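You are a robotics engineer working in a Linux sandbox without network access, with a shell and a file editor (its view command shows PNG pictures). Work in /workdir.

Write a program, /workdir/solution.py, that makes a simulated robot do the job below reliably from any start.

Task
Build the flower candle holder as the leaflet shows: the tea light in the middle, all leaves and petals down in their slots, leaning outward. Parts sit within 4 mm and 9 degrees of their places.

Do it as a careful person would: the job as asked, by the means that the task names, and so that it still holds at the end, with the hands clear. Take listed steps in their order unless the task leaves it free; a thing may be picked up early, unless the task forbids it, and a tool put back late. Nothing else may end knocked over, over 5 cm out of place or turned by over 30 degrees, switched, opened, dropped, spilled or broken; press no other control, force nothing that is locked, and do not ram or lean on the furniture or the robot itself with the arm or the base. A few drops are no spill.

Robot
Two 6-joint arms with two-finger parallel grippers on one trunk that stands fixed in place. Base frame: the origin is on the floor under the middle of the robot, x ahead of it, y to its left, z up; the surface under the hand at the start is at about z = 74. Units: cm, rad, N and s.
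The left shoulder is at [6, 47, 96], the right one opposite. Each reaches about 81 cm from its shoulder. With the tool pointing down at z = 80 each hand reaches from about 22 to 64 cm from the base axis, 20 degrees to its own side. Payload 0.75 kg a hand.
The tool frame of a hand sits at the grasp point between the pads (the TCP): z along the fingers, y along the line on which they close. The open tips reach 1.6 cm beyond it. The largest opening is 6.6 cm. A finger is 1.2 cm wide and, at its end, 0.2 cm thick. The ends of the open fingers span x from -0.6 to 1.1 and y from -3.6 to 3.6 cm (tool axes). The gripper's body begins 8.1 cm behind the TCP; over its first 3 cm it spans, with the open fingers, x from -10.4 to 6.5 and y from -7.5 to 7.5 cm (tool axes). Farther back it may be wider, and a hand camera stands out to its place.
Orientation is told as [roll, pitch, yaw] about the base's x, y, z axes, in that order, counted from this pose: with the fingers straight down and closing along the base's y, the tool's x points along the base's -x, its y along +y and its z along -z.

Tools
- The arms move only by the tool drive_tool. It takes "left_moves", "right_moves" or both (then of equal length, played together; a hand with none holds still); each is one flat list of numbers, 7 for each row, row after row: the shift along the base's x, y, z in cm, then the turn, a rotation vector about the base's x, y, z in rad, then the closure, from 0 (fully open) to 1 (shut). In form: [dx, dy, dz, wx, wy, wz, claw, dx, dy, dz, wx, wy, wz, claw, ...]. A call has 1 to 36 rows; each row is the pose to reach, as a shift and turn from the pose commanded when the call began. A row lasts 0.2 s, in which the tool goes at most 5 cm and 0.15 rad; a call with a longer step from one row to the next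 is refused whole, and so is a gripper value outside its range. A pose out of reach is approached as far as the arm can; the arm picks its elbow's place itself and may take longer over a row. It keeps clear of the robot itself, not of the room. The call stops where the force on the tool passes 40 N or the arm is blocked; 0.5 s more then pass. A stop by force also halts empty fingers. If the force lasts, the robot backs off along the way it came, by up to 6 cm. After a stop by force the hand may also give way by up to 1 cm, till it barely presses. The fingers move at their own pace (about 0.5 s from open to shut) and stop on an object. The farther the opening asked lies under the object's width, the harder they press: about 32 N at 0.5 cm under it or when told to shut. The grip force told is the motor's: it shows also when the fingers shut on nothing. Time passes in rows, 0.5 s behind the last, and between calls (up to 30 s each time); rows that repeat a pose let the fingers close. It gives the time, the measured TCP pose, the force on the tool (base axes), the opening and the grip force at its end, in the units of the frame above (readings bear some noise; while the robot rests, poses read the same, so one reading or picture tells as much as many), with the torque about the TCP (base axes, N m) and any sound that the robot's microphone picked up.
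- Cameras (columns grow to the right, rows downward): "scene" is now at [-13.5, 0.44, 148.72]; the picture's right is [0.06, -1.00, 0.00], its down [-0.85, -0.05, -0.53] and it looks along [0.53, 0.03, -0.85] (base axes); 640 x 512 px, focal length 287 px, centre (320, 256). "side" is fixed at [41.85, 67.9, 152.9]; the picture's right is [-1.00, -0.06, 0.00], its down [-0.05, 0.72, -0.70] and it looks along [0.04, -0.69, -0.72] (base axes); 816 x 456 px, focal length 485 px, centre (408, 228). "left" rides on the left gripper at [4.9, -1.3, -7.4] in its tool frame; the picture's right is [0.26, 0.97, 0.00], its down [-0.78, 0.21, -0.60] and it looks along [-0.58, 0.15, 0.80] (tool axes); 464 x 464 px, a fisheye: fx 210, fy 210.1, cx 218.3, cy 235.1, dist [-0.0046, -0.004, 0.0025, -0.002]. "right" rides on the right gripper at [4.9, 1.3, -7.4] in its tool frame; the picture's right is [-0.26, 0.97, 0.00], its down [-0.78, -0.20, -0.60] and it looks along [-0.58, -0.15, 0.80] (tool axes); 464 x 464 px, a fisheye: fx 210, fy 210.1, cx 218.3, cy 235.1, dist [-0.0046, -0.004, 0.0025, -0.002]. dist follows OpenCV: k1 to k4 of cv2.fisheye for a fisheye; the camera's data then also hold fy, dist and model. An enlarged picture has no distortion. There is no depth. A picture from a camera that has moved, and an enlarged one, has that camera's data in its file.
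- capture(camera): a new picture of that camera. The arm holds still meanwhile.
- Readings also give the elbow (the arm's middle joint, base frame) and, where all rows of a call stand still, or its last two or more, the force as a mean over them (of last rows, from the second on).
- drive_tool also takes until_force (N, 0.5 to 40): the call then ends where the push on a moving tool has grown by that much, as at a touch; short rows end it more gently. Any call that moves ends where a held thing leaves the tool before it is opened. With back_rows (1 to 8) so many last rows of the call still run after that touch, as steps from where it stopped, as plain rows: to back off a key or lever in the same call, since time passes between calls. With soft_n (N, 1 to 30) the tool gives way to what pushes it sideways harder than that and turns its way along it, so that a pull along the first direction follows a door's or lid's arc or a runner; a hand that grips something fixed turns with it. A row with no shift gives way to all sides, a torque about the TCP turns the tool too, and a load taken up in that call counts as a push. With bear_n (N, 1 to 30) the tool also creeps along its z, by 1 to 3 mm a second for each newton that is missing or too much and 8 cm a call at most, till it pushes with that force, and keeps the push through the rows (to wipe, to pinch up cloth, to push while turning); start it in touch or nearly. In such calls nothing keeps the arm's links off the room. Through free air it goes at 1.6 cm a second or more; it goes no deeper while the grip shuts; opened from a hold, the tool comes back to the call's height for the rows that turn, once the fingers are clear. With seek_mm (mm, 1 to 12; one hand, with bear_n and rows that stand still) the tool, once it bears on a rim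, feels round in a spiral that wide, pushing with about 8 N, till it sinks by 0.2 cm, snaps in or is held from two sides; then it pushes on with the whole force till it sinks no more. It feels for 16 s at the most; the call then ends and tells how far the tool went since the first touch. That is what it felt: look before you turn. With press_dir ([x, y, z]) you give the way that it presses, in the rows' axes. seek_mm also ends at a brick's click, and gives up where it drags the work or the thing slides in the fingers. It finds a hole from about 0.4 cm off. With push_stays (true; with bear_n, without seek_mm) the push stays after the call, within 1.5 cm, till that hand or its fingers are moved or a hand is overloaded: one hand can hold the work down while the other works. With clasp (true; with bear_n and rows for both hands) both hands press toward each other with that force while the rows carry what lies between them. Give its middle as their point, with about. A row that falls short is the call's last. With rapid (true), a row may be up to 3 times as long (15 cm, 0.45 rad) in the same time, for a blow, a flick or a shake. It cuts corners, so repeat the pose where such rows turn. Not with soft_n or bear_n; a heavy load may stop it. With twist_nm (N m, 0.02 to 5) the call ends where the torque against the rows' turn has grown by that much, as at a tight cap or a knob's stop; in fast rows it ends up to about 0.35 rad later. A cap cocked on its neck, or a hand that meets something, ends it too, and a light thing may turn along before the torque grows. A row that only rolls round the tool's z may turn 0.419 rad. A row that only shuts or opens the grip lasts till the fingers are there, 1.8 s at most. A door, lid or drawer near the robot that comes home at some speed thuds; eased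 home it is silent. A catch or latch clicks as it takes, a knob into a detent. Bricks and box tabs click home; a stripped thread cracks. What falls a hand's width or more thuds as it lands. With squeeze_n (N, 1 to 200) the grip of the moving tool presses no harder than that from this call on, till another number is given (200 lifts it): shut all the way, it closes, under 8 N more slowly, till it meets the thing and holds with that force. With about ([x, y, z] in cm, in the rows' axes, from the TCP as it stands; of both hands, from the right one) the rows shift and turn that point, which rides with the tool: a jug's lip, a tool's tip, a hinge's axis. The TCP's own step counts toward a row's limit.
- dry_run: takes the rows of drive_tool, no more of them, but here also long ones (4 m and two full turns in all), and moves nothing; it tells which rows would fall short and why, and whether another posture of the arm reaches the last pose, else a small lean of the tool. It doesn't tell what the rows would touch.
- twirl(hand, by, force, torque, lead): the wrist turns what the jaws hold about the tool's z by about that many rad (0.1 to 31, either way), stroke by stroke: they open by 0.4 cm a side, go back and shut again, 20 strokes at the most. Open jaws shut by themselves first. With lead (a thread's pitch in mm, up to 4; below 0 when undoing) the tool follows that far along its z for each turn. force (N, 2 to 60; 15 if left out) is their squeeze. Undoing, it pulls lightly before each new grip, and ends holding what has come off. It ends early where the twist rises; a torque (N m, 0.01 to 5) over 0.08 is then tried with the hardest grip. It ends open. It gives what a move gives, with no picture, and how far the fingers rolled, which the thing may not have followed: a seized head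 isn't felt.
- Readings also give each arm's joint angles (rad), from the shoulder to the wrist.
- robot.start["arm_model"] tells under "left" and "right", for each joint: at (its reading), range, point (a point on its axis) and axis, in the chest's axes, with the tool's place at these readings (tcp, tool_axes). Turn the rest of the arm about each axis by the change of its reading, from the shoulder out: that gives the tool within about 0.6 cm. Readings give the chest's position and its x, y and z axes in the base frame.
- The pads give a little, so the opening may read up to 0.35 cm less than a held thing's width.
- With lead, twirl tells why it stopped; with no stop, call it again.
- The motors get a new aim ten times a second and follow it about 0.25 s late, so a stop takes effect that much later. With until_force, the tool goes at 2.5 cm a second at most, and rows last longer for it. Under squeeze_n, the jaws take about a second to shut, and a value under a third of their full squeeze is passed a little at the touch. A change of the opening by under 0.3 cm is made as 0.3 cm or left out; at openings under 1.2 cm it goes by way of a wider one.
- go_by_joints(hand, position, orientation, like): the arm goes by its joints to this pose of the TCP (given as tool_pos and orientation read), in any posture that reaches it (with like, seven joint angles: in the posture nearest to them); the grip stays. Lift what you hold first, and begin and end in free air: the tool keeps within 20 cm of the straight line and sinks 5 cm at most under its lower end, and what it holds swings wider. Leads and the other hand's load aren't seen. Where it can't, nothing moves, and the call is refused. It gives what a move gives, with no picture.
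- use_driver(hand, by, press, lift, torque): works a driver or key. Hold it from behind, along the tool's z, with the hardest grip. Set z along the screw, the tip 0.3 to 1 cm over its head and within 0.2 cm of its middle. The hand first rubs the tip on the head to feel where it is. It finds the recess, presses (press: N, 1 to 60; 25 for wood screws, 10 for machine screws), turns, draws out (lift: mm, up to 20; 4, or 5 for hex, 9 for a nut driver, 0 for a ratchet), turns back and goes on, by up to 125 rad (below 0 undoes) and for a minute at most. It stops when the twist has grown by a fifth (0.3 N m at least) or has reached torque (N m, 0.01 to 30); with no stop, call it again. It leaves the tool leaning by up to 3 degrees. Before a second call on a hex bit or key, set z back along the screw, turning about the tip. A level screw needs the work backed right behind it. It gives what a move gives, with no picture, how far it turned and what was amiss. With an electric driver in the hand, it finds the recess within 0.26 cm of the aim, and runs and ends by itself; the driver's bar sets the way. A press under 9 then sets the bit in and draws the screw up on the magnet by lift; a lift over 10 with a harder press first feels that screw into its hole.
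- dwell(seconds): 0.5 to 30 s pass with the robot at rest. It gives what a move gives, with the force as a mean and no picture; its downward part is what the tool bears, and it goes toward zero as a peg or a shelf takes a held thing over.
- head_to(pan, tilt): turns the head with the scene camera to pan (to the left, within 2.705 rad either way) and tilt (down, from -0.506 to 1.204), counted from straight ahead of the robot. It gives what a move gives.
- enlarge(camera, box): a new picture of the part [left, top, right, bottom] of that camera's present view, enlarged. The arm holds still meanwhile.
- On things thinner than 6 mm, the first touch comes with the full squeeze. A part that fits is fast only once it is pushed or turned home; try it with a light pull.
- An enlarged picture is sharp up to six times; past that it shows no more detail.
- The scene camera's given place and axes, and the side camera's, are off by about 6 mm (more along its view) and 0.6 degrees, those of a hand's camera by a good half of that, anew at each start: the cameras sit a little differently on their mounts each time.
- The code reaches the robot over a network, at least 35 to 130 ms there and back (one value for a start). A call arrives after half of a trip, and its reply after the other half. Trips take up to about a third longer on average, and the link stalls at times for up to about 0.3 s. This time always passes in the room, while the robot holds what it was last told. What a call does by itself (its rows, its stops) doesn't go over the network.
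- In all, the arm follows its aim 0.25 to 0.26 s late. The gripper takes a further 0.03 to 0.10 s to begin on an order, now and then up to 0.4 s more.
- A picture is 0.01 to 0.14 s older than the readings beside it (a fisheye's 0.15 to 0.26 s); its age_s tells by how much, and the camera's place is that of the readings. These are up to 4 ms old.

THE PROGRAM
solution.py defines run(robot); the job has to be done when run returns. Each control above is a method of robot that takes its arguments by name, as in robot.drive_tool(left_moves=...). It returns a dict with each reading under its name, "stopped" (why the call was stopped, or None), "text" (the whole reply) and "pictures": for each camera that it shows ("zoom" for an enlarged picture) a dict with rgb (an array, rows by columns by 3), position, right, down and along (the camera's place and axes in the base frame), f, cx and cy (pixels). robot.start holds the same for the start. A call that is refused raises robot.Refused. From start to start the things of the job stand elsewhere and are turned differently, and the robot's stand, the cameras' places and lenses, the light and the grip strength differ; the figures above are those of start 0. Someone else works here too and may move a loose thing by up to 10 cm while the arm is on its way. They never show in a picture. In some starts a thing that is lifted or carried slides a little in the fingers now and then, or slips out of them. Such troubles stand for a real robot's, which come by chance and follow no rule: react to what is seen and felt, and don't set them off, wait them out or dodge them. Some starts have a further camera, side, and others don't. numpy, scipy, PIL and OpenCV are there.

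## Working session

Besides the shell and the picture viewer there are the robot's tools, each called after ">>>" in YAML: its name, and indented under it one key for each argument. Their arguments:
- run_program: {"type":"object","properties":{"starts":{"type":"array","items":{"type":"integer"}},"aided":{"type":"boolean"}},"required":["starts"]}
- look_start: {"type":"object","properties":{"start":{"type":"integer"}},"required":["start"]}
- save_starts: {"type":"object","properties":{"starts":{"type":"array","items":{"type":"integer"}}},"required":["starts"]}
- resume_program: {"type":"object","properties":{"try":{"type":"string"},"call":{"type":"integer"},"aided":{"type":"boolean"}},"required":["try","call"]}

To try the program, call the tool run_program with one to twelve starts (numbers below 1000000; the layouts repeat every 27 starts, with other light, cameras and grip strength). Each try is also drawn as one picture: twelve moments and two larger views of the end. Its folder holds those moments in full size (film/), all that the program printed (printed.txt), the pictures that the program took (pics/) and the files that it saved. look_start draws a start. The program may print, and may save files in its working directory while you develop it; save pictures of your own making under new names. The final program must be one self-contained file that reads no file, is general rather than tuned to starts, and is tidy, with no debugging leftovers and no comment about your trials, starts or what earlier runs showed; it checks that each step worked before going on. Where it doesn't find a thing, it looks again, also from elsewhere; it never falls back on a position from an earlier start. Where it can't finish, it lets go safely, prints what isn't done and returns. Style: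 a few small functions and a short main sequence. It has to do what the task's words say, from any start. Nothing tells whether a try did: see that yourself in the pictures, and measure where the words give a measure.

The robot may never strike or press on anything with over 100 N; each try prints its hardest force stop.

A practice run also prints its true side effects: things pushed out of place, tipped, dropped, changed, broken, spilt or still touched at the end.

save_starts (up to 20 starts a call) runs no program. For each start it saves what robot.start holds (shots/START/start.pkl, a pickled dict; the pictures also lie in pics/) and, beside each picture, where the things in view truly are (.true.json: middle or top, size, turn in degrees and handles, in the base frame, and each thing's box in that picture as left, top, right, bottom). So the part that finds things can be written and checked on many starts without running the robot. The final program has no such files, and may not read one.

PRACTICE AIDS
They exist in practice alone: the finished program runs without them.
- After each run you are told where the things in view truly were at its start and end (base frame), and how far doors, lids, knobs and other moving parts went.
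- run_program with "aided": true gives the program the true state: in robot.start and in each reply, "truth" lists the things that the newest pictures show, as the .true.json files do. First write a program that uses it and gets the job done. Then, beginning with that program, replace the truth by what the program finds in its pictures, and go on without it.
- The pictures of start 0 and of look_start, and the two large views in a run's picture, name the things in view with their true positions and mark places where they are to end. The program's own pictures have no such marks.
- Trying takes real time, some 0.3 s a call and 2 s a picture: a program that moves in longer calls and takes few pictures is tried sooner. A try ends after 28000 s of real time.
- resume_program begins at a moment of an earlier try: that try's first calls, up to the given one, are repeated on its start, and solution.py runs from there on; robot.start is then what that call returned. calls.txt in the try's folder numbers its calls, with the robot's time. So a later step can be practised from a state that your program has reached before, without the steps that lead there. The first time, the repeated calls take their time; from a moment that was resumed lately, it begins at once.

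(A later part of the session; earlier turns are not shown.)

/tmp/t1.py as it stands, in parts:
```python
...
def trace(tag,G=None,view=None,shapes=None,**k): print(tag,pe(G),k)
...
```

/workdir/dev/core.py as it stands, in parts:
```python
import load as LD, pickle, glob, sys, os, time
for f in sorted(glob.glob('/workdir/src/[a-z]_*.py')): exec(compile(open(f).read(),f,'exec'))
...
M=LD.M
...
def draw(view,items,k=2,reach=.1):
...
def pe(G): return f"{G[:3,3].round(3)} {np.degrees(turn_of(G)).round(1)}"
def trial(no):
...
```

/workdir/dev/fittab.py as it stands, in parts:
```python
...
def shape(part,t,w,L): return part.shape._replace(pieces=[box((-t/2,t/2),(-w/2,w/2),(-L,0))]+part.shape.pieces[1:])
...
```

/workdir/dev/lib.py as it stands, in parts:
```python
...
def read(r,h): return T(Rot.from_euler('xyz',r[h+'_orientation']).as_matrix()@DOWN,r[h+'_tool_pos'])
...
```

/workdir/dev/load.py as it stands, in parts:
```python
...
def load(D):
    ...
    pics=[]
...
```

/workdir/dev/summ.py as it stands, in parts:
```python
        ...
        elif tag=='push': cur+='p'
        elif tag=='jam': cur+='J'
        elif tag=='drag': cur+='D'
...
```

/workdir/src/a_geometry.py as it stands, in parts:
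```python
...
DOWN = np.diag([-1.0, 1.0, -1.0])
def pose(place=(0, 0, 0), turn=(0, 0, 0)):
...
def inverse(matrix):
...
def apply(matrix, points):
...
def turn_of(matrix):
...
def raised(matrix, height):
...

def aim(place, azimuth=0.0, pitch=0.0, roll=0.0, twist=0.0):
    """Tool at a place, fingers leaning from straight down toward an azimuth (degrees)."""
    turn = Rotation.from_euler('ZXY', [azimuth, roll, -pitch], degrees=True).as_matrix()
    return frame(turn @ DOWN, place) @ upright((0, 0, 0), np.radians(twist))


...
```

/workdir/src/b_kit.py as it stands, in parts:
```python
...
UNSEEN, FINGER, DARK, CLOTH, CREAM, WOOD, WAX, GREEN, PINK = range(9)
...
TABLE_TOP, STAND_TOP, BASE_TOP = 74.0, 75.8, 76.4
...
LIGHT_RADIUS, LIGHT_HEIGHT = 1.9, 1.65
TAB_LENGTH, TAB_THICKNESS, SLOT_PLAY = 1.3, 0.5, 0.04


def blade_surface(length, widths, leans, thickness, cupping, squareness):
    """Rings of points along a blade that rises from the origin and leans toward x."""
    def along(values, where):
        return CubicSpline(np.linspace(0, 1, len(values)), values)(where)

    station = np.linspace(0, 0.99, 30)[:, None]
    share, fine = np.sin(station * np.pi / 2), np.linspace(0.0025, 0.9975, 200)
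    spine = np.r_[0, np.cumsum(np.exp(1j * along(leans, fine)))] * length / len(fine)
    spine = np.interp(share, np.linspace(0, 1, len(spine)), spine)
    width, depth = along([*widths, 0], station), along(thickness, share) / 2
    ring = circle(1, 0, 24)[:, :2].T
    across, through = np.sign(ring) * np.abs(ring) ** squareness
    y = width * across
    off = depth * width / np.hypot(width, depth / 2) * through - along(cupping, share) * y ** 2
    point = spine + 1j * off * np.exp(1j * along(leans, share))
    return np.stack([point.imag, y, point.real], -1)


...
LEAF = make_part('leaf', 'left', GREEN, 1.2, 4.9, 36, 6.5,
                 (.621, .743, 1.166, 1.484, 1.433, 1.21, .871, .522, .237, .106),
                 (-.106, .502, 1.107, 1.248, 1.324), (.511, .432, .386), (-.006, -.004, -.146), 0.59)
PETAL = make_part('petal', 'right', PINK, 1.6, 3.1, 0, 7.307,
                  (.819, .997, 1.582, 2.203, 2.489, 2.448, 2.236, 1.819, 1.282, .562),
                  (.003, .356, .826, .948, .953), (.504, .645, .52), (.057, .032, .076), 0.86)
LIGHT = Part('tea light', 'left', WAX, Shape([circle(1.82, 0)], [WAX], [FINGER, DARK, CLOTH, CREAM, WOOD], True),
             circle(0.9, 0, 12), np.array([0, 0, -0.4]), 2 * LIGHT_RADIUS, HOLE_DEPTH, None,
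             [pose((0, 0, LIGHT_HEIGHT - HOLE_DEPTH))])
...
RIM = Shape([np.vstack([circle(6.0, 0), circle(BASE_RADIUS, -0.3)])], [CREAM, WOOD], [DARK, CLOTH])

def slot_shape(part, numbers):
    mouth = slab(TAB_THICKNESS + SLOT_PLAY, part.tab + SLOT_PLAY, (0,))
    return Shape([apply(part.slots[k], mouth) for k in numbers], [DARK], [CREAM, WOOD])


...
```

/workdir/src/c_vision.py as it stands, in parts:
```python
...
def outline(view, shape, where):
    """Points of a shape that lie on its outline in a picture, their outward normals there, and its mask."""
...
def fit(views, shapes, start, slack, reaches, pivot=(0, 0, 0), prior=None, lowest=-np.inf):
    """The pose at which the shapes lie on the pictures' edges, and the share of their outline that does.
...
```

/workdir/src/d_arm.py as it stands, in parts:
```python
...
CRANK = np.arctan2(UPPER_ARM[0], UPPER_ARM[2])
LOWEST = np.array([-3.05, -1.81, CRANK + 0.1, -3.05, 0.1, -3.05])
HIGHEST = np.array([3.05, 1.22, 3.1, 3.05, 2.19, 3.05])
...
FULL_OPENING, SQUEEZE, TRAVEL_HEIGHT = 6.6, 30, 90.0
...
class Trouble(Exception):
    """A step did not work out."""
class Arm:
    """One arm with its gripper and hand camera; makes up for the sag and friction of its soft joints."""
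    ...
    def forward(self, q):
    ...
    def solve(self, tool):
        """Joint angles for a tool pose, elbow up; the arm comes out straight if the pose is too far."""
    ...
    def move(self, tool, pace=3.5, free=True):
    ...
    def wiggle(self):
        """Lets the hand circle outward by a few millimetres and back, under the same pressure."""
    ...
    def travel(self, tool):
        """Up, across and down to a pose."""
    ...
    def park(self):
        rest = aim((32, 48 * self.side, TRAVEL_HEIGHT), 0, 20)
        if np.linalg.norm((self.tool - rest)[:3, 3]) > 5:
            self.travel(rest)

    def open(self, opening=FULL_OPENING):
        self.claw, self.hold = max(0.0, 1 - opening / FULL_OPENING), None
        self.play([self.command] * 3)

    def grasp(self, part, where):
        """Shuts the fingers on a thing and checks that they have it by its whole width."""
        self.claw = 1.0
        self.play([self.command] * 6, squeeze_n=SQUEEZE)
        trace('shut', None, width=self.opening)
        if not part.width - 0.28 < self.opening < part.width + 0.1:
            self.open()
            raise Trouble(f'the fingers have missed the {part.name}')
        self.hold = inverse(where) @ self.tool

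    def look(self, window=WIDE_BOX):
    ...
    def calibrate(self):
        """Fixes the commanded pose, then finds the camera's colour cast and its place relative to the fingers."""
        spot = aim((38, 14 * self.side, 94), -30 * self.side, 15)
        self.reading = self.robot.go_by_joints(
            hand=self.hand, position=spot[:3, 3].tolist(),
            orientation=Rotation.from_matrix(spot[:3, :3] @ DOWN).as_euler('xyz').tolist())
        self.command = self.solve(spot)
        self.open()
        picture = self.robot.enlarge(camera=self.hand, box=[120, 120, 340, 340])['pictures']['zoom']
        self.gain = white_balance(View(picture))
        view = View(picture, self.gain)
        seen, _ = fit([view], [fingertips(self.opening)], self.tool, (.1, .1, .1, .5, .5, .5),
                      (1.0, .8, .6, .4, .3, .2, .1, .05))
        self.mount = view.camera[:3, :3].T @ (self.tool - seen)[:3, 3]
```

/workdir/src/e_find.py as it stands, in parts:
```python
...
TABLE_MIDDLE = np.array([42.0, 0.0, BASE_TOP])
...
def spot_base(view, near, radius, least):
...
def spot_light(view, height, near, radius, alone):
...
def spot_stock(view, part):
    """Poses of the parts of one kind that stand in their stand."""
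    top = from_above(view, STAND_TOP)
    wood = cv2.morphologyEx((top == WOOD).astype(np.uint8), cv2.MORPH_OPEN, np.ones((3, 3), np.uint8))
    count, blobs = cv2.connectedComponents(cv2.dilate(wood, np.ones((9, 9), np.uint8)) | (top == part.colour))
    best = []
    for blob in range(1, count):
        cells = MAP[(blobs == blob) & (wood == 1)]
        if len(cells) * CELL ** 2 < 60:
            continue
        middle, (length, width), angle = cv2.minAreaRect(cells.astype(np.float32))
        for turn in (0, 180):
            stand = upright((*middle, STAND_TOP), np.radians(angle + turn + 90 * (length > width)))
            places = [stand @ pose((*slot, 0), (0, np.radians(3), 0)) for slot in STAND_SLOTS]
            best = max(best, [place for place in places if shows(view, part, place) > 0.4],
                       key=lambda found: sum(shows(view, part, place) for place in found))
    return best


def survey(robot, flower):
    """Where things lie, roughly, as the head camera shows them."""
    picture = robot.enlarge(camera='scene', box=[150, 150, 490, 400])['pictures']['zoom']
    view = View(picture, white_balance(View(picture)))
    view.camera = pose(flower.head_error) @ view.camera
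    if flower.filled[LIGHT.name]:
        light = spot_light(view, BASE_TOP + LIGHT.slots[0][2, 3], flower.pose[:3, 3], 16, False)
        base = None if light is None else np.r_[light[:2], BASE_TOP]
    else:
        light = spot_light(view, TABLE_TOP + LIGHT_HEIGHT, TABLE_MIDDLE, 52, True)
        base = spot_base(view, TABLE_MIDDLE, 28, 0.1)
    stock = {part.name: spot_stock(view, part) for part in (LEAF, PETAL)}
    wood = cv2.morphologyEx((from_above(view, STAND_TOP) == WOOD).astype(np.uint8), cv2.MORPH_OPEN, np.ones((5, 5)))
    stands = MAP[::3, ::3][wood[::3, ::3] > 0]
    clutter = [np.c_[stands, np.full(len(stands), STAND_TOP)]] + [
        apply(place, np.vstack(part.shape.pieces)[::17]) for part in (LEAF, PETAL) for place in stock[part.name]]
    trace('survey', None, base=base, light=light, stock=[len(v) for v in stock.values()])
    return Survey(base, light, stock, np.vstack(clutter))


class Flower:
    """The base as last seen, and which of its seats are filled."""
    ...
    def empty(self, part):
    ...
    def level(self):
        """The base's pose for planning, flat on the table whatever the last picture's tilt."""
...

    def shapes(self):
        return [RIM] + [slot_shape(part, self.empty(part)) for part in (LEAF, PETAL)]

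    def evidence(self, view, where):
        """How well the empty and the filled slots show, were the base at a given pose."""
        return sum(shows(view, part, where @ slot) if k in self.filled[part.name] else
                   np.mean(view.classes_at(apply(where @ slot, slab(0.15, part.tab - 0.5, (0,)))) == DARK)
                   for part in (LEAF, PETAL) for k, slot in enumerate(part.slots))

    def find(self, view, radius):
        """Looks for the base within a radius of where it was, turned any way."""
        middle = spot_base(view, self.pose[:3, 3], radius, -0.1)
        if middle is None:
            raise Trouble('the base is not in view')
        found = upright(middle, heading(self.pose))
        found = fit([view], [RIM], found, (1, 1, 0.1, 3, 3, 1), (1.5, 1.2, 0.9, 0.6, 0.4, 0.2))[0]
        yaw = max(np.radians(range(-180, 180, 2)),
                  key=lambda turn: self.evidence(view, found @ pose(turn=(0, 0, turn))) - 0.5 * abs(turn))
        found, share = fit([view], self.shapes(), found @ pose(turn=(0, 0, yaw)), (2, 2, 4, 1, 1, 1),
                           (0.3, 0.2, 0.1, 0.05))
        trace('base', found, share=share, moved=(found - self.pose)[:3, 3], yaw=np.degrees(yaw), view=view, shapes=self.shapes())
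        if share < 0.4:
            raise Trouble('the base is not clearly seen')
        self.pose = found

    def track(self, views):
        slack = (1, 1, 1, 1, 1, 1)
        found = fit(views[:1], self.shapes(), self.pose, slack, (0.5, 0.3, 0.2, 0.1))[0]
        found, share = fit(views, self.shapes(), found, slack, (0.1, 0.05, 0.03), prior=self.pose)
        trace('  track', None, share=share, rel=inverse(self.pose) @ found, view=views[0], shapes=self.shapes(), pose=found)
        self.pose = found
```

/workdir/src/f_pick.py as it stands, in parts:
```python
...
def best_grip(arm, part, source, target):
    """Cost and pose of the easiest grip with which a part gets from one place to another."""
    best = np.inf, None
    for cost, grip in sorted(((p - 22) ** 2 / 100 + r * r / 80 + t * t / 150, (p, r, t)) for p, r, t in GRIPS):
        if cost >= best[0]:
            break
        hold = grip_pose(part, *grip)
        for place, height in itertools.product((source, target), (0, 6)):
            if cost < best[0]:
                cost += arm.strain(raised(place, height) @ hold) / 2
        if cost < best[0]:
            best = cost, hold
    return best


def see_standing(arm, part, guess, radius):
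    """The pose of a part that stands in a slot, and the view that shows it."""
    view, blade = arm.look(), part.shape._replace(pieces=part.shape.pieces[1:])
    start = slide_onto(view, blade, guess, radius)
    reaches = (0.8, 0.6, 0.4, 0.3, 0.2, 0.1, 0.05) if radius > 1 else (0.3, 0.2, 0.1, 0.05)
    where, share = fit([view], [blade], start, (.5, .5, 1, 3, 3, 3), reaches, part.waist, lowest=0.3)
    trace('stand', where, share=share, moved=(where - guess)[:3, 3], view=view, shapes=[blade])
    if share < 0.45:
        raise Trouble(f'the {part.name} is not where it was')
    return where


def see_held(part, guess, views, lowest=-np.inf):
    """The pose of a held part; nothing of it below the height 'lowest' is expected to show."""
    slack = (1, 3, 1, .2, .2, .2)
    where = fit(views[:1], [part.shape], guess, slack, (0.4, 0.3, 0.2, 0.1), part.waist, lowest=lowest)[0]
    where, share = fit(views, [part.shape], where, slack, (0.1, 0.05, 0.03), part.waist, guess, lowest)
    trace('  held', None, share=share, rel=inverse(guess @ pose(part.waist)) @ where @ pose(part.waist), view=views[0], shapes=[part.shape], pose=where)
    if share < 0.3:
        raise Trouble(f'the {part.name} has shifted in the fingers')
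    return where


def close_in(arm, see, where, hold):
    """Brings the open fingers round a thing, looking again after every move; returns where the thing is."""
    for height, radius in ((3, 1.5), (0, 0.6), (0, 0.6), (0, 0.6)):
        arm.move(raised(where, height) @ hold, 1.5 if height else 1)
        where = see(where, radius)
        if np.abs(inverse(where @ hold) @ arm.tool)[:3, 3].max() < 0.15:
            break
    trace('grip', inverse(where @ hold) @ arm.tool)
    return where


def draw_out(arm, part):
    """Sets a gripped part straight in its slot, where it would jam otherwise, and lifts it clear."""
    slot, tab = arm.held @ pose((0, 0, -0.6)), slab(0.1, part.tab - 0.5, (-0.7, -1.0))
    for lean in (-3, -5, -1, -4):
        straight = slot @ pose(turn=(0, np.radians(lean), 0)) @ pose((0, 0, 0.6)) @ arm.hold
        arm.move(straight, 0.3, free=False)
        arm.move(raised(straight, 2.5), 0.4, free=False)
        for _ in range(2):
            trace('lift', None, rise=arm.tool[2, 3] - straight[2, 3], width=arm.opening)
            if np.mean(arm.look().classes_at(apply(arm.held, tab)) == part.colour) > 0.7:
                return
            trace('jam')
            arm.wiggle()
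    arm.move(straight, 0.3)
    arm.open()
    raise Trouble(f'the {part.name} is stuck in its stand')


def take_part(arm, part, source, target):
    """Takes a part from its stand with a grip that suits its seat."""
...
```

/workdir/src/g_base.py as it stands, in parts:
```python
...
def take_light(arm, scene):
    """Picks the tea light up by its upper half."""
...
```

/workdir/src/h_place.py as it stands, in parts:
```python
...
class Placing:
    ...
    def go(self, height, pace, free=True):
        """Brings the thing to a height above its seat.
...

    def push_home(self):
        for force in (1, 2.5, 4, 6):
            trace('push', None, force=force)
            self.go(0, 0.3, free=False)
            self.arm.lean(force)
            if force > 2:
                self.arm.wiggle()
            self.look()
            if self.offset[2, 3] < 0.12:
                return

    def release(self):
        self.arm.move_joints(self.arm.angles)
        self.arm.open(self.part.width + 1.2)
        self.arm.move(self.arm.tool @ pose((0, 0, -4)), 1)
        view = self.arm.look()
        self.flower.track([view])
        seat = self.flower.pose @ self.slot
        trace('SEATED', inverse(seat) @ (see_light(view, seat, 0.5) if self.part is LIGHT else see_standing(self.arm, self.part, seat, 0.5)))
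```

View /tmp/m.png

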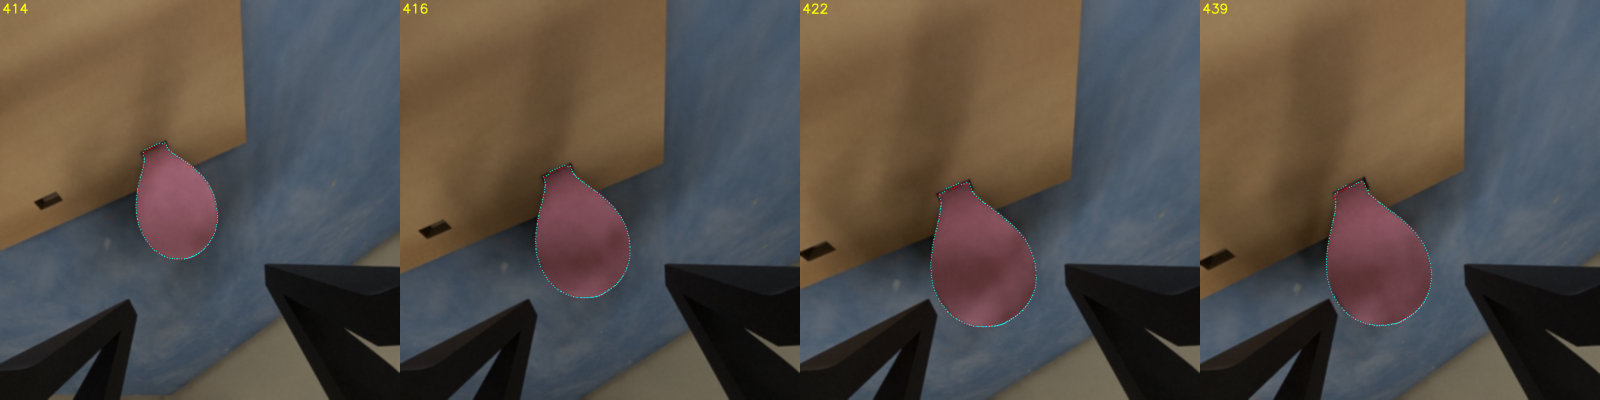

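```bash
cd /workdir/dev; python - <<'E'
from core import *
d=pickle.load(open('../runs/022_start3/log.pkl','rb'))
print(d['start']['arm_model']['right']['range'])
for l in d['log'][411:426]+d['log'][448:456]:
    if 'cmd' in l['note']:
        n=l['note']; r=l['reply']
        print(l['n'],'cmd',n['cmd'].round(3),'q',n['q'].round(3),r['right_joint angles'],r['right_tool_pos'],r['right_force'],[k for k in r if 'reach' in k])
E
```

```text
[[-3.05433, 3.05433], [-1.81514, 1.22173], [0.0, 0.0], [0.03491, 3.10669], [-3.05433, 3.05433], [-1.8326, 2.19911], [-3.05433, 3.05433]]
412 cmd [ 0.474  1.014  0.46  -0.314  1.355  1.197] q [ 0.483  1.131  0.233 -0.331  1.48   1.166] [0.483, 1.122, 0.0, 0.253, -0.332, 1.47, 1.169] [66.27, -22.68, 91.47] [-4.9, -2.9, -0.2] []
413 cmd [ 0.472  1.004  0.544 -0.32   1.282  1.223] q [ 0.479  1.071  0.478 -0.337  1.328  1.216] [0.478, 1.073, 0.0, 0.471, -0.337, 1.332, 1.215] [66.08, -23.01, 87.62] [-1.2, -1.7, -1.8] []
415 cmd [ 0.479  1.049  0.584 -0.341  1.204  1.253] q [ 0.49   1.113  0.512 -0.362  1.26   1.251] [0.489, 1.11, 0.0, 0.518, -0.361, 1.257, 1.251] [66.2, -22.54, 84.22] [6.9, 3.7, -0.7] []
417 cmd [ 0.484  1.08   0.619 -0.357  1.14   1.277] q [ 0.49   1.109  0.582 -0.377  1.178  1.28 ] [0.489, 1.108, 0.0, 0.583, -0.375, 1.178, 1.278] [66.4, -22.5, 82.48] [-0.7, 0.1, 0.5] []
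419 cmd [ 0.485  1.072  0.633 -0.358  1.132  1.277] q [ 0.491  1.11   0.593 -0.379  1.17   1.279] [0.49, 1.108, 0.0, 0.595, -0.377, 1.169, 1.279] [66.3, -22.49, 82.12] [5.5, 2.5, -0.8] []
421 cmd [ 0.486  1.069  0.638 -0.362  1.128  1.278] q [ 0.492  1.107  0.596 -0.379  1.165  1.278] [0.492, 1.108, 0.0, 0.595, -0.377, 1.166, 1.276] [66.31, -22.34, 82.2] [-4.9, -2.2, -0.8] []
423 cmd [ 0.486  1.069  0.638 -0.362  1.128  1.278] q [ 0.494  1.11   0.598 -0.38   1.161  1.279] [0.492, 1.107, 0.0, 0.602, -0.379, 1.159, 1.278] [66.28, -22.28, 81.99] [8.1, 4.2, 1.2] []
424 cmd [ 0.486  1.069  0.638 -0.362  1.128  1.278] q [ 0.495  1.108  0.603 -0.38   1.158  1.28 ] [0.494, 1.107, 0.0, 0.604, -0.379, 1.157, 1.278] [66.23, -22.22, 81.96] [9.1, 4.4, 0.6] []
425 cmd [ 0.492  1.065  0.349 -0.351  1.4    1.182] q [ 0.5    1.141  0.196 -0.374  1.476  1.167] [0.499, 1.127, 0.0, 0.223, -0.374, 1.463, 1.171] [66.6, -22.18, 92.49] [-0.9, -1.1, 1.0] ['right hand out of reach, approached as far as the arm can']
426 cmd [-0.056 -0.405  2.553  0.033  0.605 -0.075] q [-0.056 -0.439  2.541  0.049  0.631 -0.085] [-0.056, -0.44, 0.0, 2.541, 0.047, 0.632, -0.084] [32.43, -47.91, 92.16] [-0.8, -0.5, -0.1] []
449 cmd [ 0.473  1.042  0.613 -0.33   1.174  1.281] q [ 0.479  1.055  0.635 -0.352  1.164  1.304] [0.48, 1.058, 0.0, 0.632, -0.351, 1.168, 1.304] [66.24, -22.81, 84.0] [11.4, 6.1, -0.3] []
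451 cmd [ 0.478  1.075  0.657 -0.35   1.104  1.343] q [ 0.487  1.08   0.686 -0.376  1.096  1.366] [0.487, 1.08, 0.0, 0.688, -0.375, 1.096, 1.365] [65.98, -22.58, 81.04] [-8.0, -4.1, -1.0] []
453 cmd [ 0.475  1.043  0.713 -0.338  1.055  1.321] q [ 0.482  1.06   0.726 -0.364  1.05   1.347] [0.482, 1.061, 0.0, 0.724, -0.363, 1.052, 1.346] [66.11, -22.5, 81.08] [9.5, 4.5, -0.2] []
455 cmd [ 0.475  1.043  0.713 -0.338  1.055  1.321] q [ 0.483  1.06   0.724 -0.364  1.055  1.346] [0.482, 1.061, 0.0, 0.721, -0.363, 1.056, 1.344] [66.08, -22.49, 81.18] [3.8, 1.9, -0.2] []
456 cmd [ 0.502  0.998  0.776 -0.439  1.014  1.409] q [ 0.509  1.037  0.78  -0.464  1.014  1.426] [0.51, 1.038, 0.0, 0.778, -0.461, 1.016, 1.424] [65.99, -22.2, 81.51] [5.5, 4.0, -3.1] []
```

```bash
cd /workdir; python - <<'E'
p='/workdir/src/e_find.py'; s=open(p).read()
a=s.index("    def shapes(self):"); b=s.index("    def evidence")
s=s[:a]+'''    def shapes(self):
        light = [LIGHT.shape._replace(pieces=[apply(LIGHT.slots[0], LIGHT.shape.pieces[0])])]
        return [RIM] + light * len(self.filled[LIGHT.name]) + [
            slot_shape(part, self.empty(part)) for part in (LEAF, PETAL)]

    def spot(self, view, near, radius, least):
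        """The base's rough place in a picture, or None. The tea light marks it once it is in."""
        if self.empty(LIGHT):
            return spot_base(view, near, radius, least)
        light = spot_light(view, BASE_TOP + LIGHT.slots[0][2, 3], near, radius, False)
        return None if light is None else np.r_[light[:2], BASE_TOP]

'''+s[b:]
s=s.replace("middle = spot_base(view, self.pose[:3, 3], radius, -0.1)","middle = self.spot(view, self.pose[:3, 3], radius, -0.1)")
s=s.replace("found = fit([view], [RIM], found, (1, 1, 0.1, 3, 3, 1)","found = fit([view], self.shapes()[:-2], found, (1, 1, 0.1, 3, 3, 1)")
a=s.index("    if flower.filled[LIGHT.name]:\n        light = spot_light"); b=s.index("    stock = {")
s=s[:a]+'''    base = flower.spot(view, TABLE_MIDDLE, 28, 0.1)
    light = spot_light(view, TABLE_TOP + LIGHT_HEIGHT, TABLE_MIDDLE, 52, True)
'''+s[b:]
s=s.replace('''shapes=self.shapes(), pose=found)
        self.pose = found''','''shapes=self.shapes(), pose=found)
        if share < 0.4:
            raise Trouble('the base is no longer where it was')
        self.pose = found
''')
open(p,'w').write(s)
E
cat > dev/tfind.py <<'E'
from core import *
for D in sys.argv[1:]:
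    d,V=trial(D); N=d['notes']; F=Flower(); part=LIGHT; k=0; last=None; print(D)
    for i,x in enumerate(N):
        if x['tag']=='=====': part=LEAF if x['part']=='leaf' else PETAL; k=x['number']
        if x['tag']=='SEATED': F.filled[part.name].add(k)
        if x['tag']=='base':
            if last is not None and F.filled[LIGHT.name] and part is PETAL:
                F.pose=last; v=V[x['view']]
                h=N[i-1]
                if h['tag']=='  held': v.classes[cv2.dilate(outline(v,part.shape,h['pose'])[2],np.ones((3,3)))>0]=UNSEEN
                out=[]; globals()['trace']=lambda *a,**k:out.append(k)
                import core; core.trace=globals()['trace']
                try: F.find(v,4)
                except Trouble as t: print(t)
                print(x['n'],len(F.filled['petal']),f"old {x['share']:.2f} new {out[-1]['share']:.2f}",pe(inverse(x['G'])@F.pose),pe(F.pose))
            if x['share']>.9: last=x['G']
E
cd dev; python tfind.py ../runs/022_start0 ../runs/022_start3
```

```text
../runs/022_start0
286 0 old 1.00 new 0.95 [-0.    -0.012  0.009] [ 0.5  0.1 -0.1] [34.58   0.254 76.244] [-1.6 -2.8 -5.2]
326 1 old 1.00 new 0.90 [ 0.003 -0.019 -0.08 ] [ 2.7 -0.4 -0. ] [34.163  0.088 75.942] [ 0.  -2.4 -4.2]
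364 2 old 0.99 new 0.93 [ 0.013 -0.061 -0.077] [ 1.9  1.3 -1.2] [33.905 -0.377 75.821] [-1.9 -0.1 -5.1]
410 3 old 0.40 new 0.97 [-0.12   1.277  2.042] [-5.5 -3.2  3.7] [34.62  -0.362 75.922] [-3.7 -2.  -5.5]
426 3 old 0.98 new 0.95 [ 0.036  0.019 -0.056] [-1.9  2.  -0.5] [34.478 -0.315 75.885] [-5.5 -0.7 -5.4]
../runs/022_start3
286 0 old 0.99 new 0.90 [ 0.025 -0.014 -0.025] [0.5 1.4 0.2] [34.582 -0.185 76.243] [-1.3 -0.7 10.7]
325 1 old 0.99 new 0.95 [ 0.009 -0.017  0.02 ] [0.6 0.8 0.2] [34.407  0.098 76.361] [-0.5 -0.5 11. ]
365 2 old 0.98 new 0.95 [ 0.045 -0.064  0.159] [0.2 1.3 0.5] [34.395 -0.307 76.311] [-1.6 -0.1 11.1]
403 3 old 0.07 new 0.91 [ 1.953  0.549 -0.614] [-0.4 -0.2 13.7] [34.078 -0.283 76.184] [-0.  -0.2 12.5]
462 3 old 0.07 new 0.88 [ 1.945  0.664 -0.842] [-0.1  1.4  8.8] [34.063 -0.336 76.227] [ 0.   1.5 12.1]
468 3 old 0.13 new 0.89 [ 1.853  0.432 -0.296] [ 1.   1.5 14.1] [34.184 -0.213 76.183] [ 1.   1.6 12.4]
```

```bash
cd /workdir/dev; cat > tfind2.py <<'E'
from core import *
def moved(shape,G): return shape._replace(pieces=[apply(G,p) for p in shape.pieces])
for D in sys.argv[1:]:
    d,V=trial(D); N=d['notes']; F=Flower(); part=LIGHT; k=0; last=None; print(D)
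    for i,x in enumerate(N):
        if x['tag']=='=====': part=LEAF if x['part']=='leaf' else PETAL; k=x['number']
        if x['tag']=='SEATED': F.filled[part.name].add(k)
        if x['tag']=='base':
            if last is not None and len(F.filled['leaf'])>2:
                F.pose=last; v=V[x['view']]
                h=N[i-1]
                if h['tag']=='  held': v.classes[cv2.dilate(outline(v,part.shape,h['pose'])[2],np.ones((3,3)))>0]=UNSEEN
                F.find(v,4); G=F.pose
                ref=fit([v],[RIM]+F.shapes()[-2:],G,(3,3,3,1,1,1),(.2,.1,.05,.05))[0]
                s=f"{x['n']} {len(F.filled['petal'])} light {np.degrees(turn_of(inverse(ref)@G))[:2].round(1)}"
                for lean in (2,3,4):
                    L=pose((0,0,-.6),(0,np.radians(lean),0))@pose((0,0,.6))
                    sh=[moved(p.shape._replace(pieces=p.shape.pieces[1:]),p.slots[j]@L) for p in (LEAF,PETAL) for j in F.filled[p.name]]
                    t=time.time(); H,share=fit([v],[RIM]+F.shapes()[-2:]+sh,G,(3,3,3,1,1,1),(.3,.2,.1,.05))
                    R=inverse(ref)@H; s+=f" | {lean}: {share:.2f} {R[:3,3].round(2)} {np.degrees(turn_of(R)).round(1)}"
                print(s,round(time.time()-t,1))
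            if x['share']>.9: last=x['G']
E
python tfind2.py ../runs/022_start0 ../runs/022_start3
```

```text
../runs/022_start0
206 0 light [1.2 0.2] | 2: 0.95 [ 0.   -0.    0.01] [ 0.2  0.1 -0. ] | 3: 0.95 [ 0.   -0.    0.01] [ 0.2  0.1 -0. ] | 4: 0.94 [-0.   -0.01  0.  ] [ 0.2  0.1 -0. ] 0.1
246 0 light [0.4 0.4] | 2: 0.91 [-0.    0.01  0.01] [-0.3 -0.   0.1] | 3: 0.90 [-0.    0.01  0.  ] [-0.2 -0.   0.1] | 4: 0.89 [ 0.  0. -0.] [-0.1 -0.   0.1] 0.1
286 0 light [0.6 0.2] | 2: 0.84 [-0.   -0.    0.01] [ 0.2 -0.2  0.1] | 3: 0.88 [-0.   -0.    0.01] [ 0.2 -0.1  0.1] | 4: 0.86 [ 0.   -0.01 -0.  ] [0.3 0.1 0. ] 0.1
326 1 light [ 2.8 -0.4] | 2: 0.77 [ 0.01 -0.01 -0.  ] [0.3 0.5 0.2] | 3: 0.81 [ 0.   -0.   -0.03] [0.2 0.4 0.2] | 4: 0.78 [-0.    0.01 -0.05] [0.  0.2 0. ] 0.1
364 2 light [2.  1.3] | 2: 0.67 [ 0.01 -0.01  0.01] [ 0.5  0.2 -0. ] | 3: 0.71 [-0.01  0.   -0.03] [0.2 0.2 0.1] | 4: 0.67 [-0.03 -0.   -0.06] [ 0.5 -0.1 -0.2] 0.1
410 3 light [0.6 1.2] | 2: 0.63 [0.   0.   0.05] [0.2 0.8 0.1] | 3: 0.65 [ 0.   -0.    0.02] [0.2 0.4 0. ] | 4: 0.57 [-0.01 -0.01 -0.02] [0.1 0.2 0.1] 0.2
426 3 light [-1.1  1.5] | 2: 0.63 [0.01 0.01 0.06] [-0.1 -0.   0.6] | 3: 0.73 [0.   0.   0.03] [0.1 0.  0.4] | 4: 0.73 [-0. -0.  0.] [0.3 0.1 0.2] 0.2
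../runs/022_start3
207 0 light [0.5 0.7] | 2: 0.90 [-0.01  0.    0.02] [ 0.2 -0.1  0. ] | 3: 0.92 [-0.   -0.    0.01] [ 0.2 -0.   0. ] | 4: 0.93 [ 0.   -0.01 -0.  ] [0.2 0.1 0.1] 0.1
247 0 light [0.5 0.2] | 2: 0.90 [-0.    0.    0.02] [-0.  -0.1 -0.1] | 3: 0.90 [-0.   -0.    0.01] [ 0.  -0.  -0.1] | 4: 0.88 [ 0.   -0.    0.01] [ 0.   0.1 -0.1] 0.1
286 0 light [0.6 1.4] | 2: 0.87 [ 0.01  0.   -0.  ] [-0.1  0.5  0.1] | 3: 0.87 [ 0.01  0.   -0.01] [-0.1  0.5  0. ] | 4: 0.86 [ 0.    0.   -0.02] [-0.   0.4 -0. ] 0.1
325 1 light [0.6 0.9] | 2: 0.73 [ 0.01  0.01 -0.01] [-0.2 -0.5 -0.1] | 3: 0.76 [ 0.02  0.01 -0.03] [-0.2 -0.3 -0.1] | 4: 0.75 [ 0.03  0.   -0.05] [-0.1 -0.2 -0.1] 0.1
365 2 light [0.4 1.4] | 2: 0.62 [-0.01 -0.02  0.03] [ 0.2 -0.3 -0.3] | 3: 0.63 [-0.    0.01 -0.01] [-0.3  0.1 -0. ] | 4: 0.62 [ 0.    0.03 -0.05] [-0.7  0.5  0.1] 0.1
403 3 light [0.9 0.4] | 2: 0.70 [-0.03 -0.04  0.17] [-0.8 -0.7 -0.6] | 3: 0.73 [-0.   -0.01  0.11] [-0.7 -0.1 -0.2] | 4: 0.66 [0.01 0.02 0.04] [-0.5 -0.  -0.2] 0.1
462 3 light [1.6 1.8] | 2: 0.71 [-0.01 -0.01  0.07] [-0.4 -0.8 -0.3] | 3: 0.73 [0.   0.02 0.01] [-0.5 -0.5 -0.2] | 4: 0.68 [ 0.02  0.05 -0.06] [-0.2 -0.2 -0.1] 0.1
468 3 light [2.7 2. ] | 2: 0.67 [-0.01 -0.    0.03] [-0.1 -0.7 -0.3] | 3: 0.72 [ 0.01  0.02 -0.03] [-0.2 -0.3 -0.1] | 4: 0.63 [ 0.02  0.04 -0.1 ] [0.2 0.2 0. ] 0.1
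```

```bash
cd /workdir; python - <<'E'
def sub(p,*pairs):
    p='/workdir/src/'+p; s=open(p).read()
    for a,b in zip(pairs[::2],pairs[1::2]):
        assert a in s,(p,a); s=s.replace(a,b)
    open(p,'w').write(s)
def between(p,a,b,new):
    p='/workdir/src/'+p; s=open(p).read(); i=s.index(a); j=s.index(b,i) if b else len(s)
    open(p,'w').write(s[:i]+new+s[j:])
import inspect
open('/workdir/dev/ed.py','w').write('''def sub(p,*pairs):
    p='/workdir/src/'+p; s=open(p).read()
    for a,b in zip(pairs[::2],pairs[1::2]):
        assert a in s,(p,a); s=s.replace(a,b)
    open(p,'w').write(s)
def between(p,a,b,new):
    p='/workdir/src/'+p; s=open(p).read(); i=s.index(a); j=s.index(b,i) if b else len(s)
    open(p,'w').write(s[:i]+new+s[j:])
''')
sub('a_geometry.py','''def aim(place''','''def swung(degrees, about):
    """A turn about the y axis through a point."""
    return pose(about, (0, np.radians(degrees), 0)) @ pose(np.negative(about))


def aim(place''')
sub('b_kit.py','''def blade_surface''','''TAB_MIDDLE = (0, 0, -0.6)
SLOUCH = swung(3, TAB_MIDDLE)  # a free part leans outward by its slot's play


def blade_surface''','''def slot_shape''','''def placed(shape, where):
    return shape._replace(pieces=[apply(where, piece) for piece in shape.pieces])


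def blade_of(part):
    return part.shape._replace(pieces=part.shape.pieces[1:])


def slot_shape''','''SLOT_PLAY = 1.3, 0.5, 0.04


''','''SLOT_PLAY = 1.3, 0.5, 0.04
''')
between('e_find.py','    def shapes(self):','    def spot(','''    def shapes(self):
        """The rim and the empty slots, then the parts that are in."""
        return [RIM] + [slot_shape(part, self.empty(part)) for part in (LEAF, PETAL)] + [
            placed(blade_of(part), part.slots[k] @ SLOUCH) for part in (LEAF, PETAL) for k in self.filled[part.name]]

''')
sub('e_find.py',"        found = fit([view], self.shapes()[:-2], found, (1, 1, 0.1, 3, 3, 1)",
 "        rings = [RIM] + [placed(LIGHT.shape, LIGHT.slots[k]) for k in self.filled[LIGHT.name]]\n        found = fit([view], rings, found, (1, 1, 0.1, 3, 3, 1)",
 "stand @ pose((*slot, 0), (0, np.radians(3), 0))","stand @ pose((*slot, 0)) @ SLOUCH",
 "(0.3, 0.2, 0.1, 0.05))\n        trace('base'","(0.4, 0.3, 0.2, 0.1, 0.05))\n        trace('base'")
between('e_find.py','    def track(',None,'''    def track(self, views):
        """Follows the base through a small move of the camera."""
        found, share = fit(views[:1], self.shapes(), self.pose, (1, 1, 1, 1, 1, 1), (0.5, 0.3, 0.2, 0.1))
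        trace('  track', None, share=share, rel=inverse(self.pose) @ found, view=views[0], shapes=self.shapes(), pose=found)
        if share < 0.4:
            raise Trouble('the base is no longer where it was')
        self.pose = fit(views, self.shapes()[:3], found, (.1, .1, .2, .1, .1, .03), (0.1, 0.05, 0.03))[0]
''')
sub('f_pick.py',"part.shape._replace(pieces=part.shape.pieces[1:])","blade_of(part)")
between('f_pick.py','def see_held','def close_in','''def see_held(part, guess, views, lowest=-np.inf):
    """The pose of a held part, which may have swung between the pads; it doesn't show below 'lowest'."""
    slack, tries = (1, 3, 1, .2, .2, .2), []
    for swing in (0, 15, -15, 30, -30):
        start = guess @ swung(swing, part.waist)
        tries.append(fit(views[:1], [part.shape], start, slack, (0.4, 0.3, 0.2, 0.1), part.waist, lowest=lowest))
        if tries[-1][1] > 0.75:
            break
    where, share = max(tries, key=lambda found: found[1])
    trace('  held', None, share=share, tries=len(tries), rel=inverse(guess @ pose(part.waist)) @ where @ pose(part.waist), view=views[0], shapes=[part.shape], pose=where)
    if share < 0.45:
        raise Trouble(f'the {part.name} has shifted in the fingers')
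    return fit(views, [part.shape], where, slack, (0.1, 0.05, 0.03), part.waist, lowest=lowest)[0]


''')
sub('f_pick.py',"slot, tab = arm.held @ pose((0, 0, -0.6)), slab","standing, tab = arm.held, slab",
 "slot @ pose(turn=(0, np.radians(lean), 0)) @ pose((0, 0, 0.6)) @ arm.hold","standing @ swung(lean, TAB_MIDDLE) @ arm.hold",
 "        for place, height in itertools.product((source, target), (0, 6)):\n","        for place, height in itertools.product((source, target @ swung(-5, part.waist) if 0 else target), (0, 6)):\n")
sub('f_pick.py',"(source, target @ swung(-5, part.waist) if 0 else target)","(source, target @ swung(-5, part.waist))")
sub('d_arm.py',"CRANK + 0.1,","CRANK + 0.15,",
'''        rest = aim((32, 48 * self.side, TRAVEL_HEIGHT), 0, 20)
        if np.linalg.norm((self.tool - rest)[:3, 3]) > 5:
            self.travel(rest)
''','''        rest = aim((32, 48 * self.side, TRAVEL_HEIGHT), 0, 20)
        if np.linalg.norm((self.tool - rest)[:3, 3]) > 5:
            self.travel(rest)
            self.reset(self.command)

    def reset(self, q):
        """Goes to a posture by an absolute command; after a stop the commanded pose isn't known otherwise."""
        tool = self.forward(q)
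        self.reading = self.robot.go_by_joints(
            hand=self.hand, position=tool[:3, 3].tolist(), like=np.insert(q, 2, 0).tolist(),
            orientation=Rotation.from_matrix(tool[:3, :3] @ DOWN).as_euler('xyz').tolist())
        self.command = q
''')
between('d_arm.py','        """Fixes the commanded','        self.open()','''        """Finds the camera's colour cast and its place relative to the fingers."""
        self.reset(self.solve(aim((38, 14 * self.side, 94), -30 * self.side, 15)))
''')
between('h_place.py','    def go(','    def push_home','''    def go(self, place, pace, free=True):
        """Brings the thing to a place relative to its seat.

        The wrist's true tilt is not quite the read one, so the base looks tilted while the arm's shifts stay level.
        """
        goal = self.flower.pose @ self.slot @ pose(place)
        shift = (goal - self.arm.held)[:3, 3]
        drift = pose(np.cross(np.cross(self.flower.pose[:3, 2], (0, 0, 1)), shift))
        self.flower.pose = drift @ self.flower.pose
        self.arm.move(drift @ goal @ self.arm.hold, pace, free)

    def lower_end(self):
        """Looks where the thing's lower end is, from the middle of the seat's mouth."""
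        self.look()
        return apply(self.offset, (0, 0, -self.part.depth)) 

    def enter(self):
        """Feels for the seat with light touches, aiming off by what they miss, till the lower end is in."""
        depth, lead = self.part.depth, np.array([0.03, 0.0])
        self.go((*lead, depth + 1.5), 1)
        self.look()
        for _ in range(8):
            self.go((*lead, depth + 0.7), 0.5)
            self.look()
            self.go((*lead, depth - 0.45), 0.3, free=False)
            end = self.lower_end()
            lead = (lead - 0.5 * end[:2]).clip(-0.25, 0.25)
            if end[2] > -0.3 and np.hypot(*end[:2]) < 0.16:
                trace('wiggle')
                self.arm.lean(0.6)
                self.arm.wiggle()
                end = self.lower_end()
            if end[2] < -0.3:
                return
            trace('miss')
            self.arm.move(raised(self.arm.tool, 0.6), 0.5)
        raise Trouble(f'the {self.part.name} does not go in')

''')
sub('h_place.py',"self.go(0, 0.3, free=False)","self.go((0, 0, 0), 0.3, free=False)","-self.part.depth)) \n","-self.part.depth))\n",
"see_standing(self.arm, self.part, seat, 0.5)","see_standing(self.arm, self.part, seat @ SLOUCH, 0.5) @ inverse(SLOUCH)")
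E
sed -i "s/elif tag=='jam'/elif tag=='miss': cur+='m'\n        elif tag=='jam'/" dev/summ.py
cat > dev/e_drop.py <<'E'
def run(robot):
    left, right = arms = Arm(robot, 'left'), Arm(robot, 'right')
    flower = Flower(); rng=np.random.default_rng(int(robot.start['left_tool_pos'][0]*100))
    robot.head_to(pan=0, tilt=0.9)
    for arm in arms:
        arm.calibrate(); arm.park()
    scene = survey(robot, flower)
    take_light(left,scene); left.travel(aim((36,8,90),-40,15)); left.open()
    for part,arm in zip((LEAF,PETAL),arms):
        for each in arms: each.park()
        scene = survey(robot, flower)
        for source,(x,y) in zip(sorted(scene.parts[part.name],key=lambda p:p[0,3]),[(30,10),(29,20),(29,32),(30,44),(38,47)]):
            try:
                take_part(arm,part,source,source)
                arm.travel(aim((x,y*arm.side,90),rng.uniform(-60,40)*arm.side,rng.uniform(-20,40),rng.uniform(-20,20)))
                arm.open(part.width+.1)
                arm.open()
            except Trouble as t:
                trace('TROUBLE',None,why=str(t)); arm.open(); arm.park()
    for each in arms: each.park()
    scene = survey(robot, flower)
    truth=robot.capture(camera='scene')['truth']
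    trace('truth',None,truth=truth)
    for t in truth:
        print(t) if 'clay' in str(t) and t is truth[-4] else 0
E
dev/mk.sh e_drop.py
```

```text
(no output)
```

>>> run_program:
  starts: [0,1,5]
  aided: true

```text
start 0: the program ran to its end; ended at 328 s after 223 calls; force stops 0; side effects: none; picture: runs/023_start0/film.png
truly, at the start (base frame, cm): flower base middle [50.5, -2.2, 75.2], turned -96.0 degrees; yellow tea light middle [36.7, -0.3, 74.7], turned -90.0 degrees; clay leaf middle [44.0, 34.1, 77.0], turned -89.0 degrees; clay leaf middle [44.2, 26.1, 77.0], turned -89.0 degrees; clay leaf middle [44.4, 18.1, 77.0], turned -89.0 degrees; clay leaf middle [53.1, 30.3, 77.0], turned -89.0 degrees; clay leaf middle [53.3, 22.3, 77.0], turned -89.0 degrees; clay petal middle [59.5, -15.7, 77.8], turned -117.0 degrees; clay petal middle [55.9, -22.9, 77.9], turned -117.0 degrees; clay petal middle [52.3, -30.0, 77.8], turned -117.0 degrees; clay petal middle [65.8, -23.4, 77.8], turned -117.0 degrees; clay petal middle [62.2, -30.5, 77.8], turned -117.0 degrees; leaf stand middle [46.5, 26.1, 74.9], turned -89.0 degrees
truly, at the end (base frame, cm): flower base middle [50.5, -2.2, 75.2], turned -96.0 degrees; yellow tea light middle [35.9, 7.1, 74.7], turned -74.0 degrees; clay leaf middle [27.2, 7.7, 75.6], turned 114.0 degrees; clay leaf middle [24.5, 19.7, 75.6], turned 6.0 degrees; clay leaf middle [31.2, 29.5, 74.4], turned -153.0 degrees; clay leaf middle [27.7, 43.6, 74.4], turned -54.0 degrees; clay leaf middle [37.6, 39.8, 75.6], turned -69.0 degrees; clay petal middle [32.4, -29.7, 74.2], turned -26.0 degrees; clay petal middle [21.1, -16.3, 74.2], turned -122.0 degrees; clay petal middle [26.8, -9.5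, 74.2], turned -84.0 degrees; clay petal middle [43.8, -42.3, 74.2], turned 33.0 degrees; clay petal middle [27.3, -42.7, 74.2], turned -125.0 degrees; leaf stand middle [46.2, 26.1, 74.9], turned -89.0 degrees; petal stand middle [57.2, -24.0, 74.9], turned -116.0 degrees
{'name': 'clay petal', 'centre': [43.8, -42.3, 74.2], 'size': [5.0, 4.5, 6.9], 'yaw': 33.0, 'tilt': 58, 'foot_top_z': [70.5, 78.0]}
calls 223 pictures 64 clock [328.2] cpu 6

start 1: the program ran to its end; ended at 325 s after 207 calls; force stops 0; side effects: none; picture: runs/023_start1/film.png
truly, at the start (base frame, cm): flower base middle [52.8, 2.5, 75.2], turned -89.0 degrees; yellow tea light middle [40.3, 4.6, 74.7], turned -90.0 degrees; clay leaf middle [54.3, 33.2, 77.0], turned -81.0 degrees; clay leaf middle [55.5, 25.3, 77.0], turned -81.0 degrees; clay leaf middle [56.7, 17.4, 77.0], turned -81.0 degrees; clay leaf middle [63.8, 30.6, 77.0], turned -81.0 degrees; clay leaf middle [65.0, 22.7, 77.0], turned -81.0 degrees; clay petal middle [45.3, -8.6, 77.8], turned -100.0 degrees; clay petal middle [43.9, -16.5, 77.9], turned -100.0 degrees; clay petal middle [42.5, -24.4, 77.8], turned -100.0 degrees; clay petal middle [53.4, -14.1, 77.8], turned -100.0 degrees; clay petal middle [52.1, -22.0, 77.8], turned -100.0 degrees; leaf stand middle [57.7, 25.6, 74.9], turned -81.0 degrees; petal stand middle [46.2, -16.9, 74.9], turned -100.0 degrees
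truly, at the end (base frame, cm): flower base middle [52.8, 2.5, 75.2], turned -89.0 degrees; yellow tea light middle [37.8, 5.1, 74.7], turned -79.0 degrees; clay leaf middle [37.5, 0.9, 75.3], turned -62.0 degrees; clay leaf middle [39.0, 15.2, 75.6], turned 77.0 degrees; clay leaf middle [25.1, 20.9, 75.6], turned 84.0 degrees; clay leaf middle [26.2, 42.1, 75.6], turned -23.0 degrees; clay leaf middle [42.4, 44.4, 75.6], turned 43.0 degrees; clay petal middle [24.2, -34.2, 74.2], turned -62.0 degrees; clay petal middle [21.7, -21.7, 74.2], turned -81.0 degrees; clay petal middle [36.2, -10.4, 74.2], turned -90.0 degrees; clay petal middle [42.1, -48.2, 74.2], turned -153.0 degrees; clay petal middle [34.4, -47.8, 74.2], turned -156.0 degrees; leaf stand middle [57.1, 25.6, 74.9], turned -82.0 degrees; petal stand middle [45.8, -16.8, 74.9], turned -101.0 degrees
{'name': 'clay petal', 'centre': [42.1, -48.2, 74.2], 'size': [5.0, 4.5, 6.9], 'yaw': -153.0, 'tilt': 58, 'foot_top_z': [70.5, 78.0]}
calls 207 pictures 56 clock [324.4] cpu 5

start 5: the program ran to its end; ended at 412 s after 241 calls; force stops 0; side effects: none; picture: runs/023_start5/film.png
truly, at the start (base frame, cm): flower base middle [48.9, -2.0, 75.2], turned -107.0 degrees; yellow tea light middle [44.7, 15.7, 74.7], turned -120.0 degrees; clay leaf middle [54.5, 39.9, 77.0], turned -115.0 degrees; clay leaf middle [51.2, 32.6, 77.0], turned -115.0 degrees; clay leaf middle [47.8, 25.4, 77.0], turned -115.0 degrees; clay leaf middle [61.0, 32.5, 77.0], turned -115.0 degrees; clay leaf middle [57.7, 25.2, 77.0], turned -115.0 degrees; clay petal middle [54.2, -25.6, 77.8], turned -54.0 degrees; clay petal middle [58.9, -32.1, 77.9], turned -54.0 degrees; clay petal middle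 [63.6, -38.6, 77.8], turned -54.0 degrees; clay petal middle [63.9, -23.6, 77.8], turned -54.0 degrees; clay petal middle [68.5, -30.1, 77.8], turned -54.0 degrees; leaf stand middle [53.2, 31.7, 74.9], turned -115.0 degrees
truly, at the end (base frame, cm): flower base middle [48.9, -2.0, 75.2], turned -107.0 degrees; yellow tea light middle [35.7, 7.9, 75.9], turned -144.0 degrees; clay leaf middle [33.0, 37.2, 75.6], turned 82.0 degrees; clay leaf middle [29.8, 13.0, 75.6], turned 66.0 degrees; clay leaf middle [26.4, 11.5, 75.6], turned 60.0 degrees; clay leaf middle [41.4, 41.8, 74.4], turned -129.0 degrees; clay leaf middle [34.9, 39.7, 75.7], turned 25.0 degrees; clay petal middle [32.9, -6.5, 74.2], turned -66.0 degrees; clay petal middle [35.0, -20.3, 74.2], turned -97.0 degrees; clay petal middle [24.5, -33.7, 74.2], turned -75.0 degrees; clay petal middle [29.1, -46.2, 74.2], turned -39.0 degrees; clay petal middle [35.6, -47.8, 74.2], turned -56.0 degrees; leaf stand middle [52.7, 32.1, 74.9], turned -115.0 degrees; petal stand middle [60.2, -30.9, 74.9], turned -54.0 degrees
{'name': 'clay petal', 'centre': [29.1, -46.2, 74.2], 'size': [5.0, 4.5, 6.9], 'yaw': -39.0, 'tilt': 58, 'foot_top_z': [70.5, 78.0]}
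calls 241 pictures 69 clock [412.1] cpu 6
```

```bash
cd /workdir/dev; python summ.py 23; python - <<'E'
from core import *
out=[]
for s in (0,1,5):
    d,V=trial(f'/workdir/runs/023_start{s}')
    n=[x['n'] for x in d['notes'] if x['tag']=='survey'][-1]
    print([(t['name'][-5:],t['centre'][2],t.get('tilt')) for t in d['notes'][-1]['truth'] if 'clay' in t['name'] or 'light' in t['name']])
    l=[p for p in LD.load(f'/workdir/runs/023_start{s}')[1] if p['n']==n][0]
    out.append(l['rgb']); print(l['rgb'].shape)
M(out,2,800)
E
```

```text
023_start0 
023_start1 
023_start5 JJJJJJJJJ
[('light', 74.7, 0), (' leaf', 75.6, 154), (' leaf', 75.6, 154), (' leaf', 74.4, 64), (' leaf', 74.4, 64), (' leaf', 75.6, 152), ('petal', 74.2, 58), ('petal', 74.2, 58), ('petal', 74.2, 58), ('petal', 74.2, 58), ('petal', 74.2, 58)]
(512, 640, 3)
[('light', 74.7, 0), (' leaf', 75.3, 79), (' leaf', 75.6, 153), (' leaf', 75.6, 154), (' leaf', 75.6, 154), (' leaf', 75.6, 153), ('petal', 74.2, 58), ('petal', 74.2, 58), ('petal', 74.2, 58), ('petal', 74.2, 58), ('petal', 74.2, 58)]
(512, 640, 3)
[('light', 75.9, 90), (' leaf', 75.6, 154), (' leaf', 75.6, 154), (' leaf', 75.6, 154), (' leaf', 74.4, 65), (' leaf', 75.7, 145), ('petal', 74.2, 58), ('petal', 74.2, 58), ('petal', 74.2, 58), ('petal', 74.2, 58), ('petal', 74.2, 58)]
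(512, 640, 3)
```

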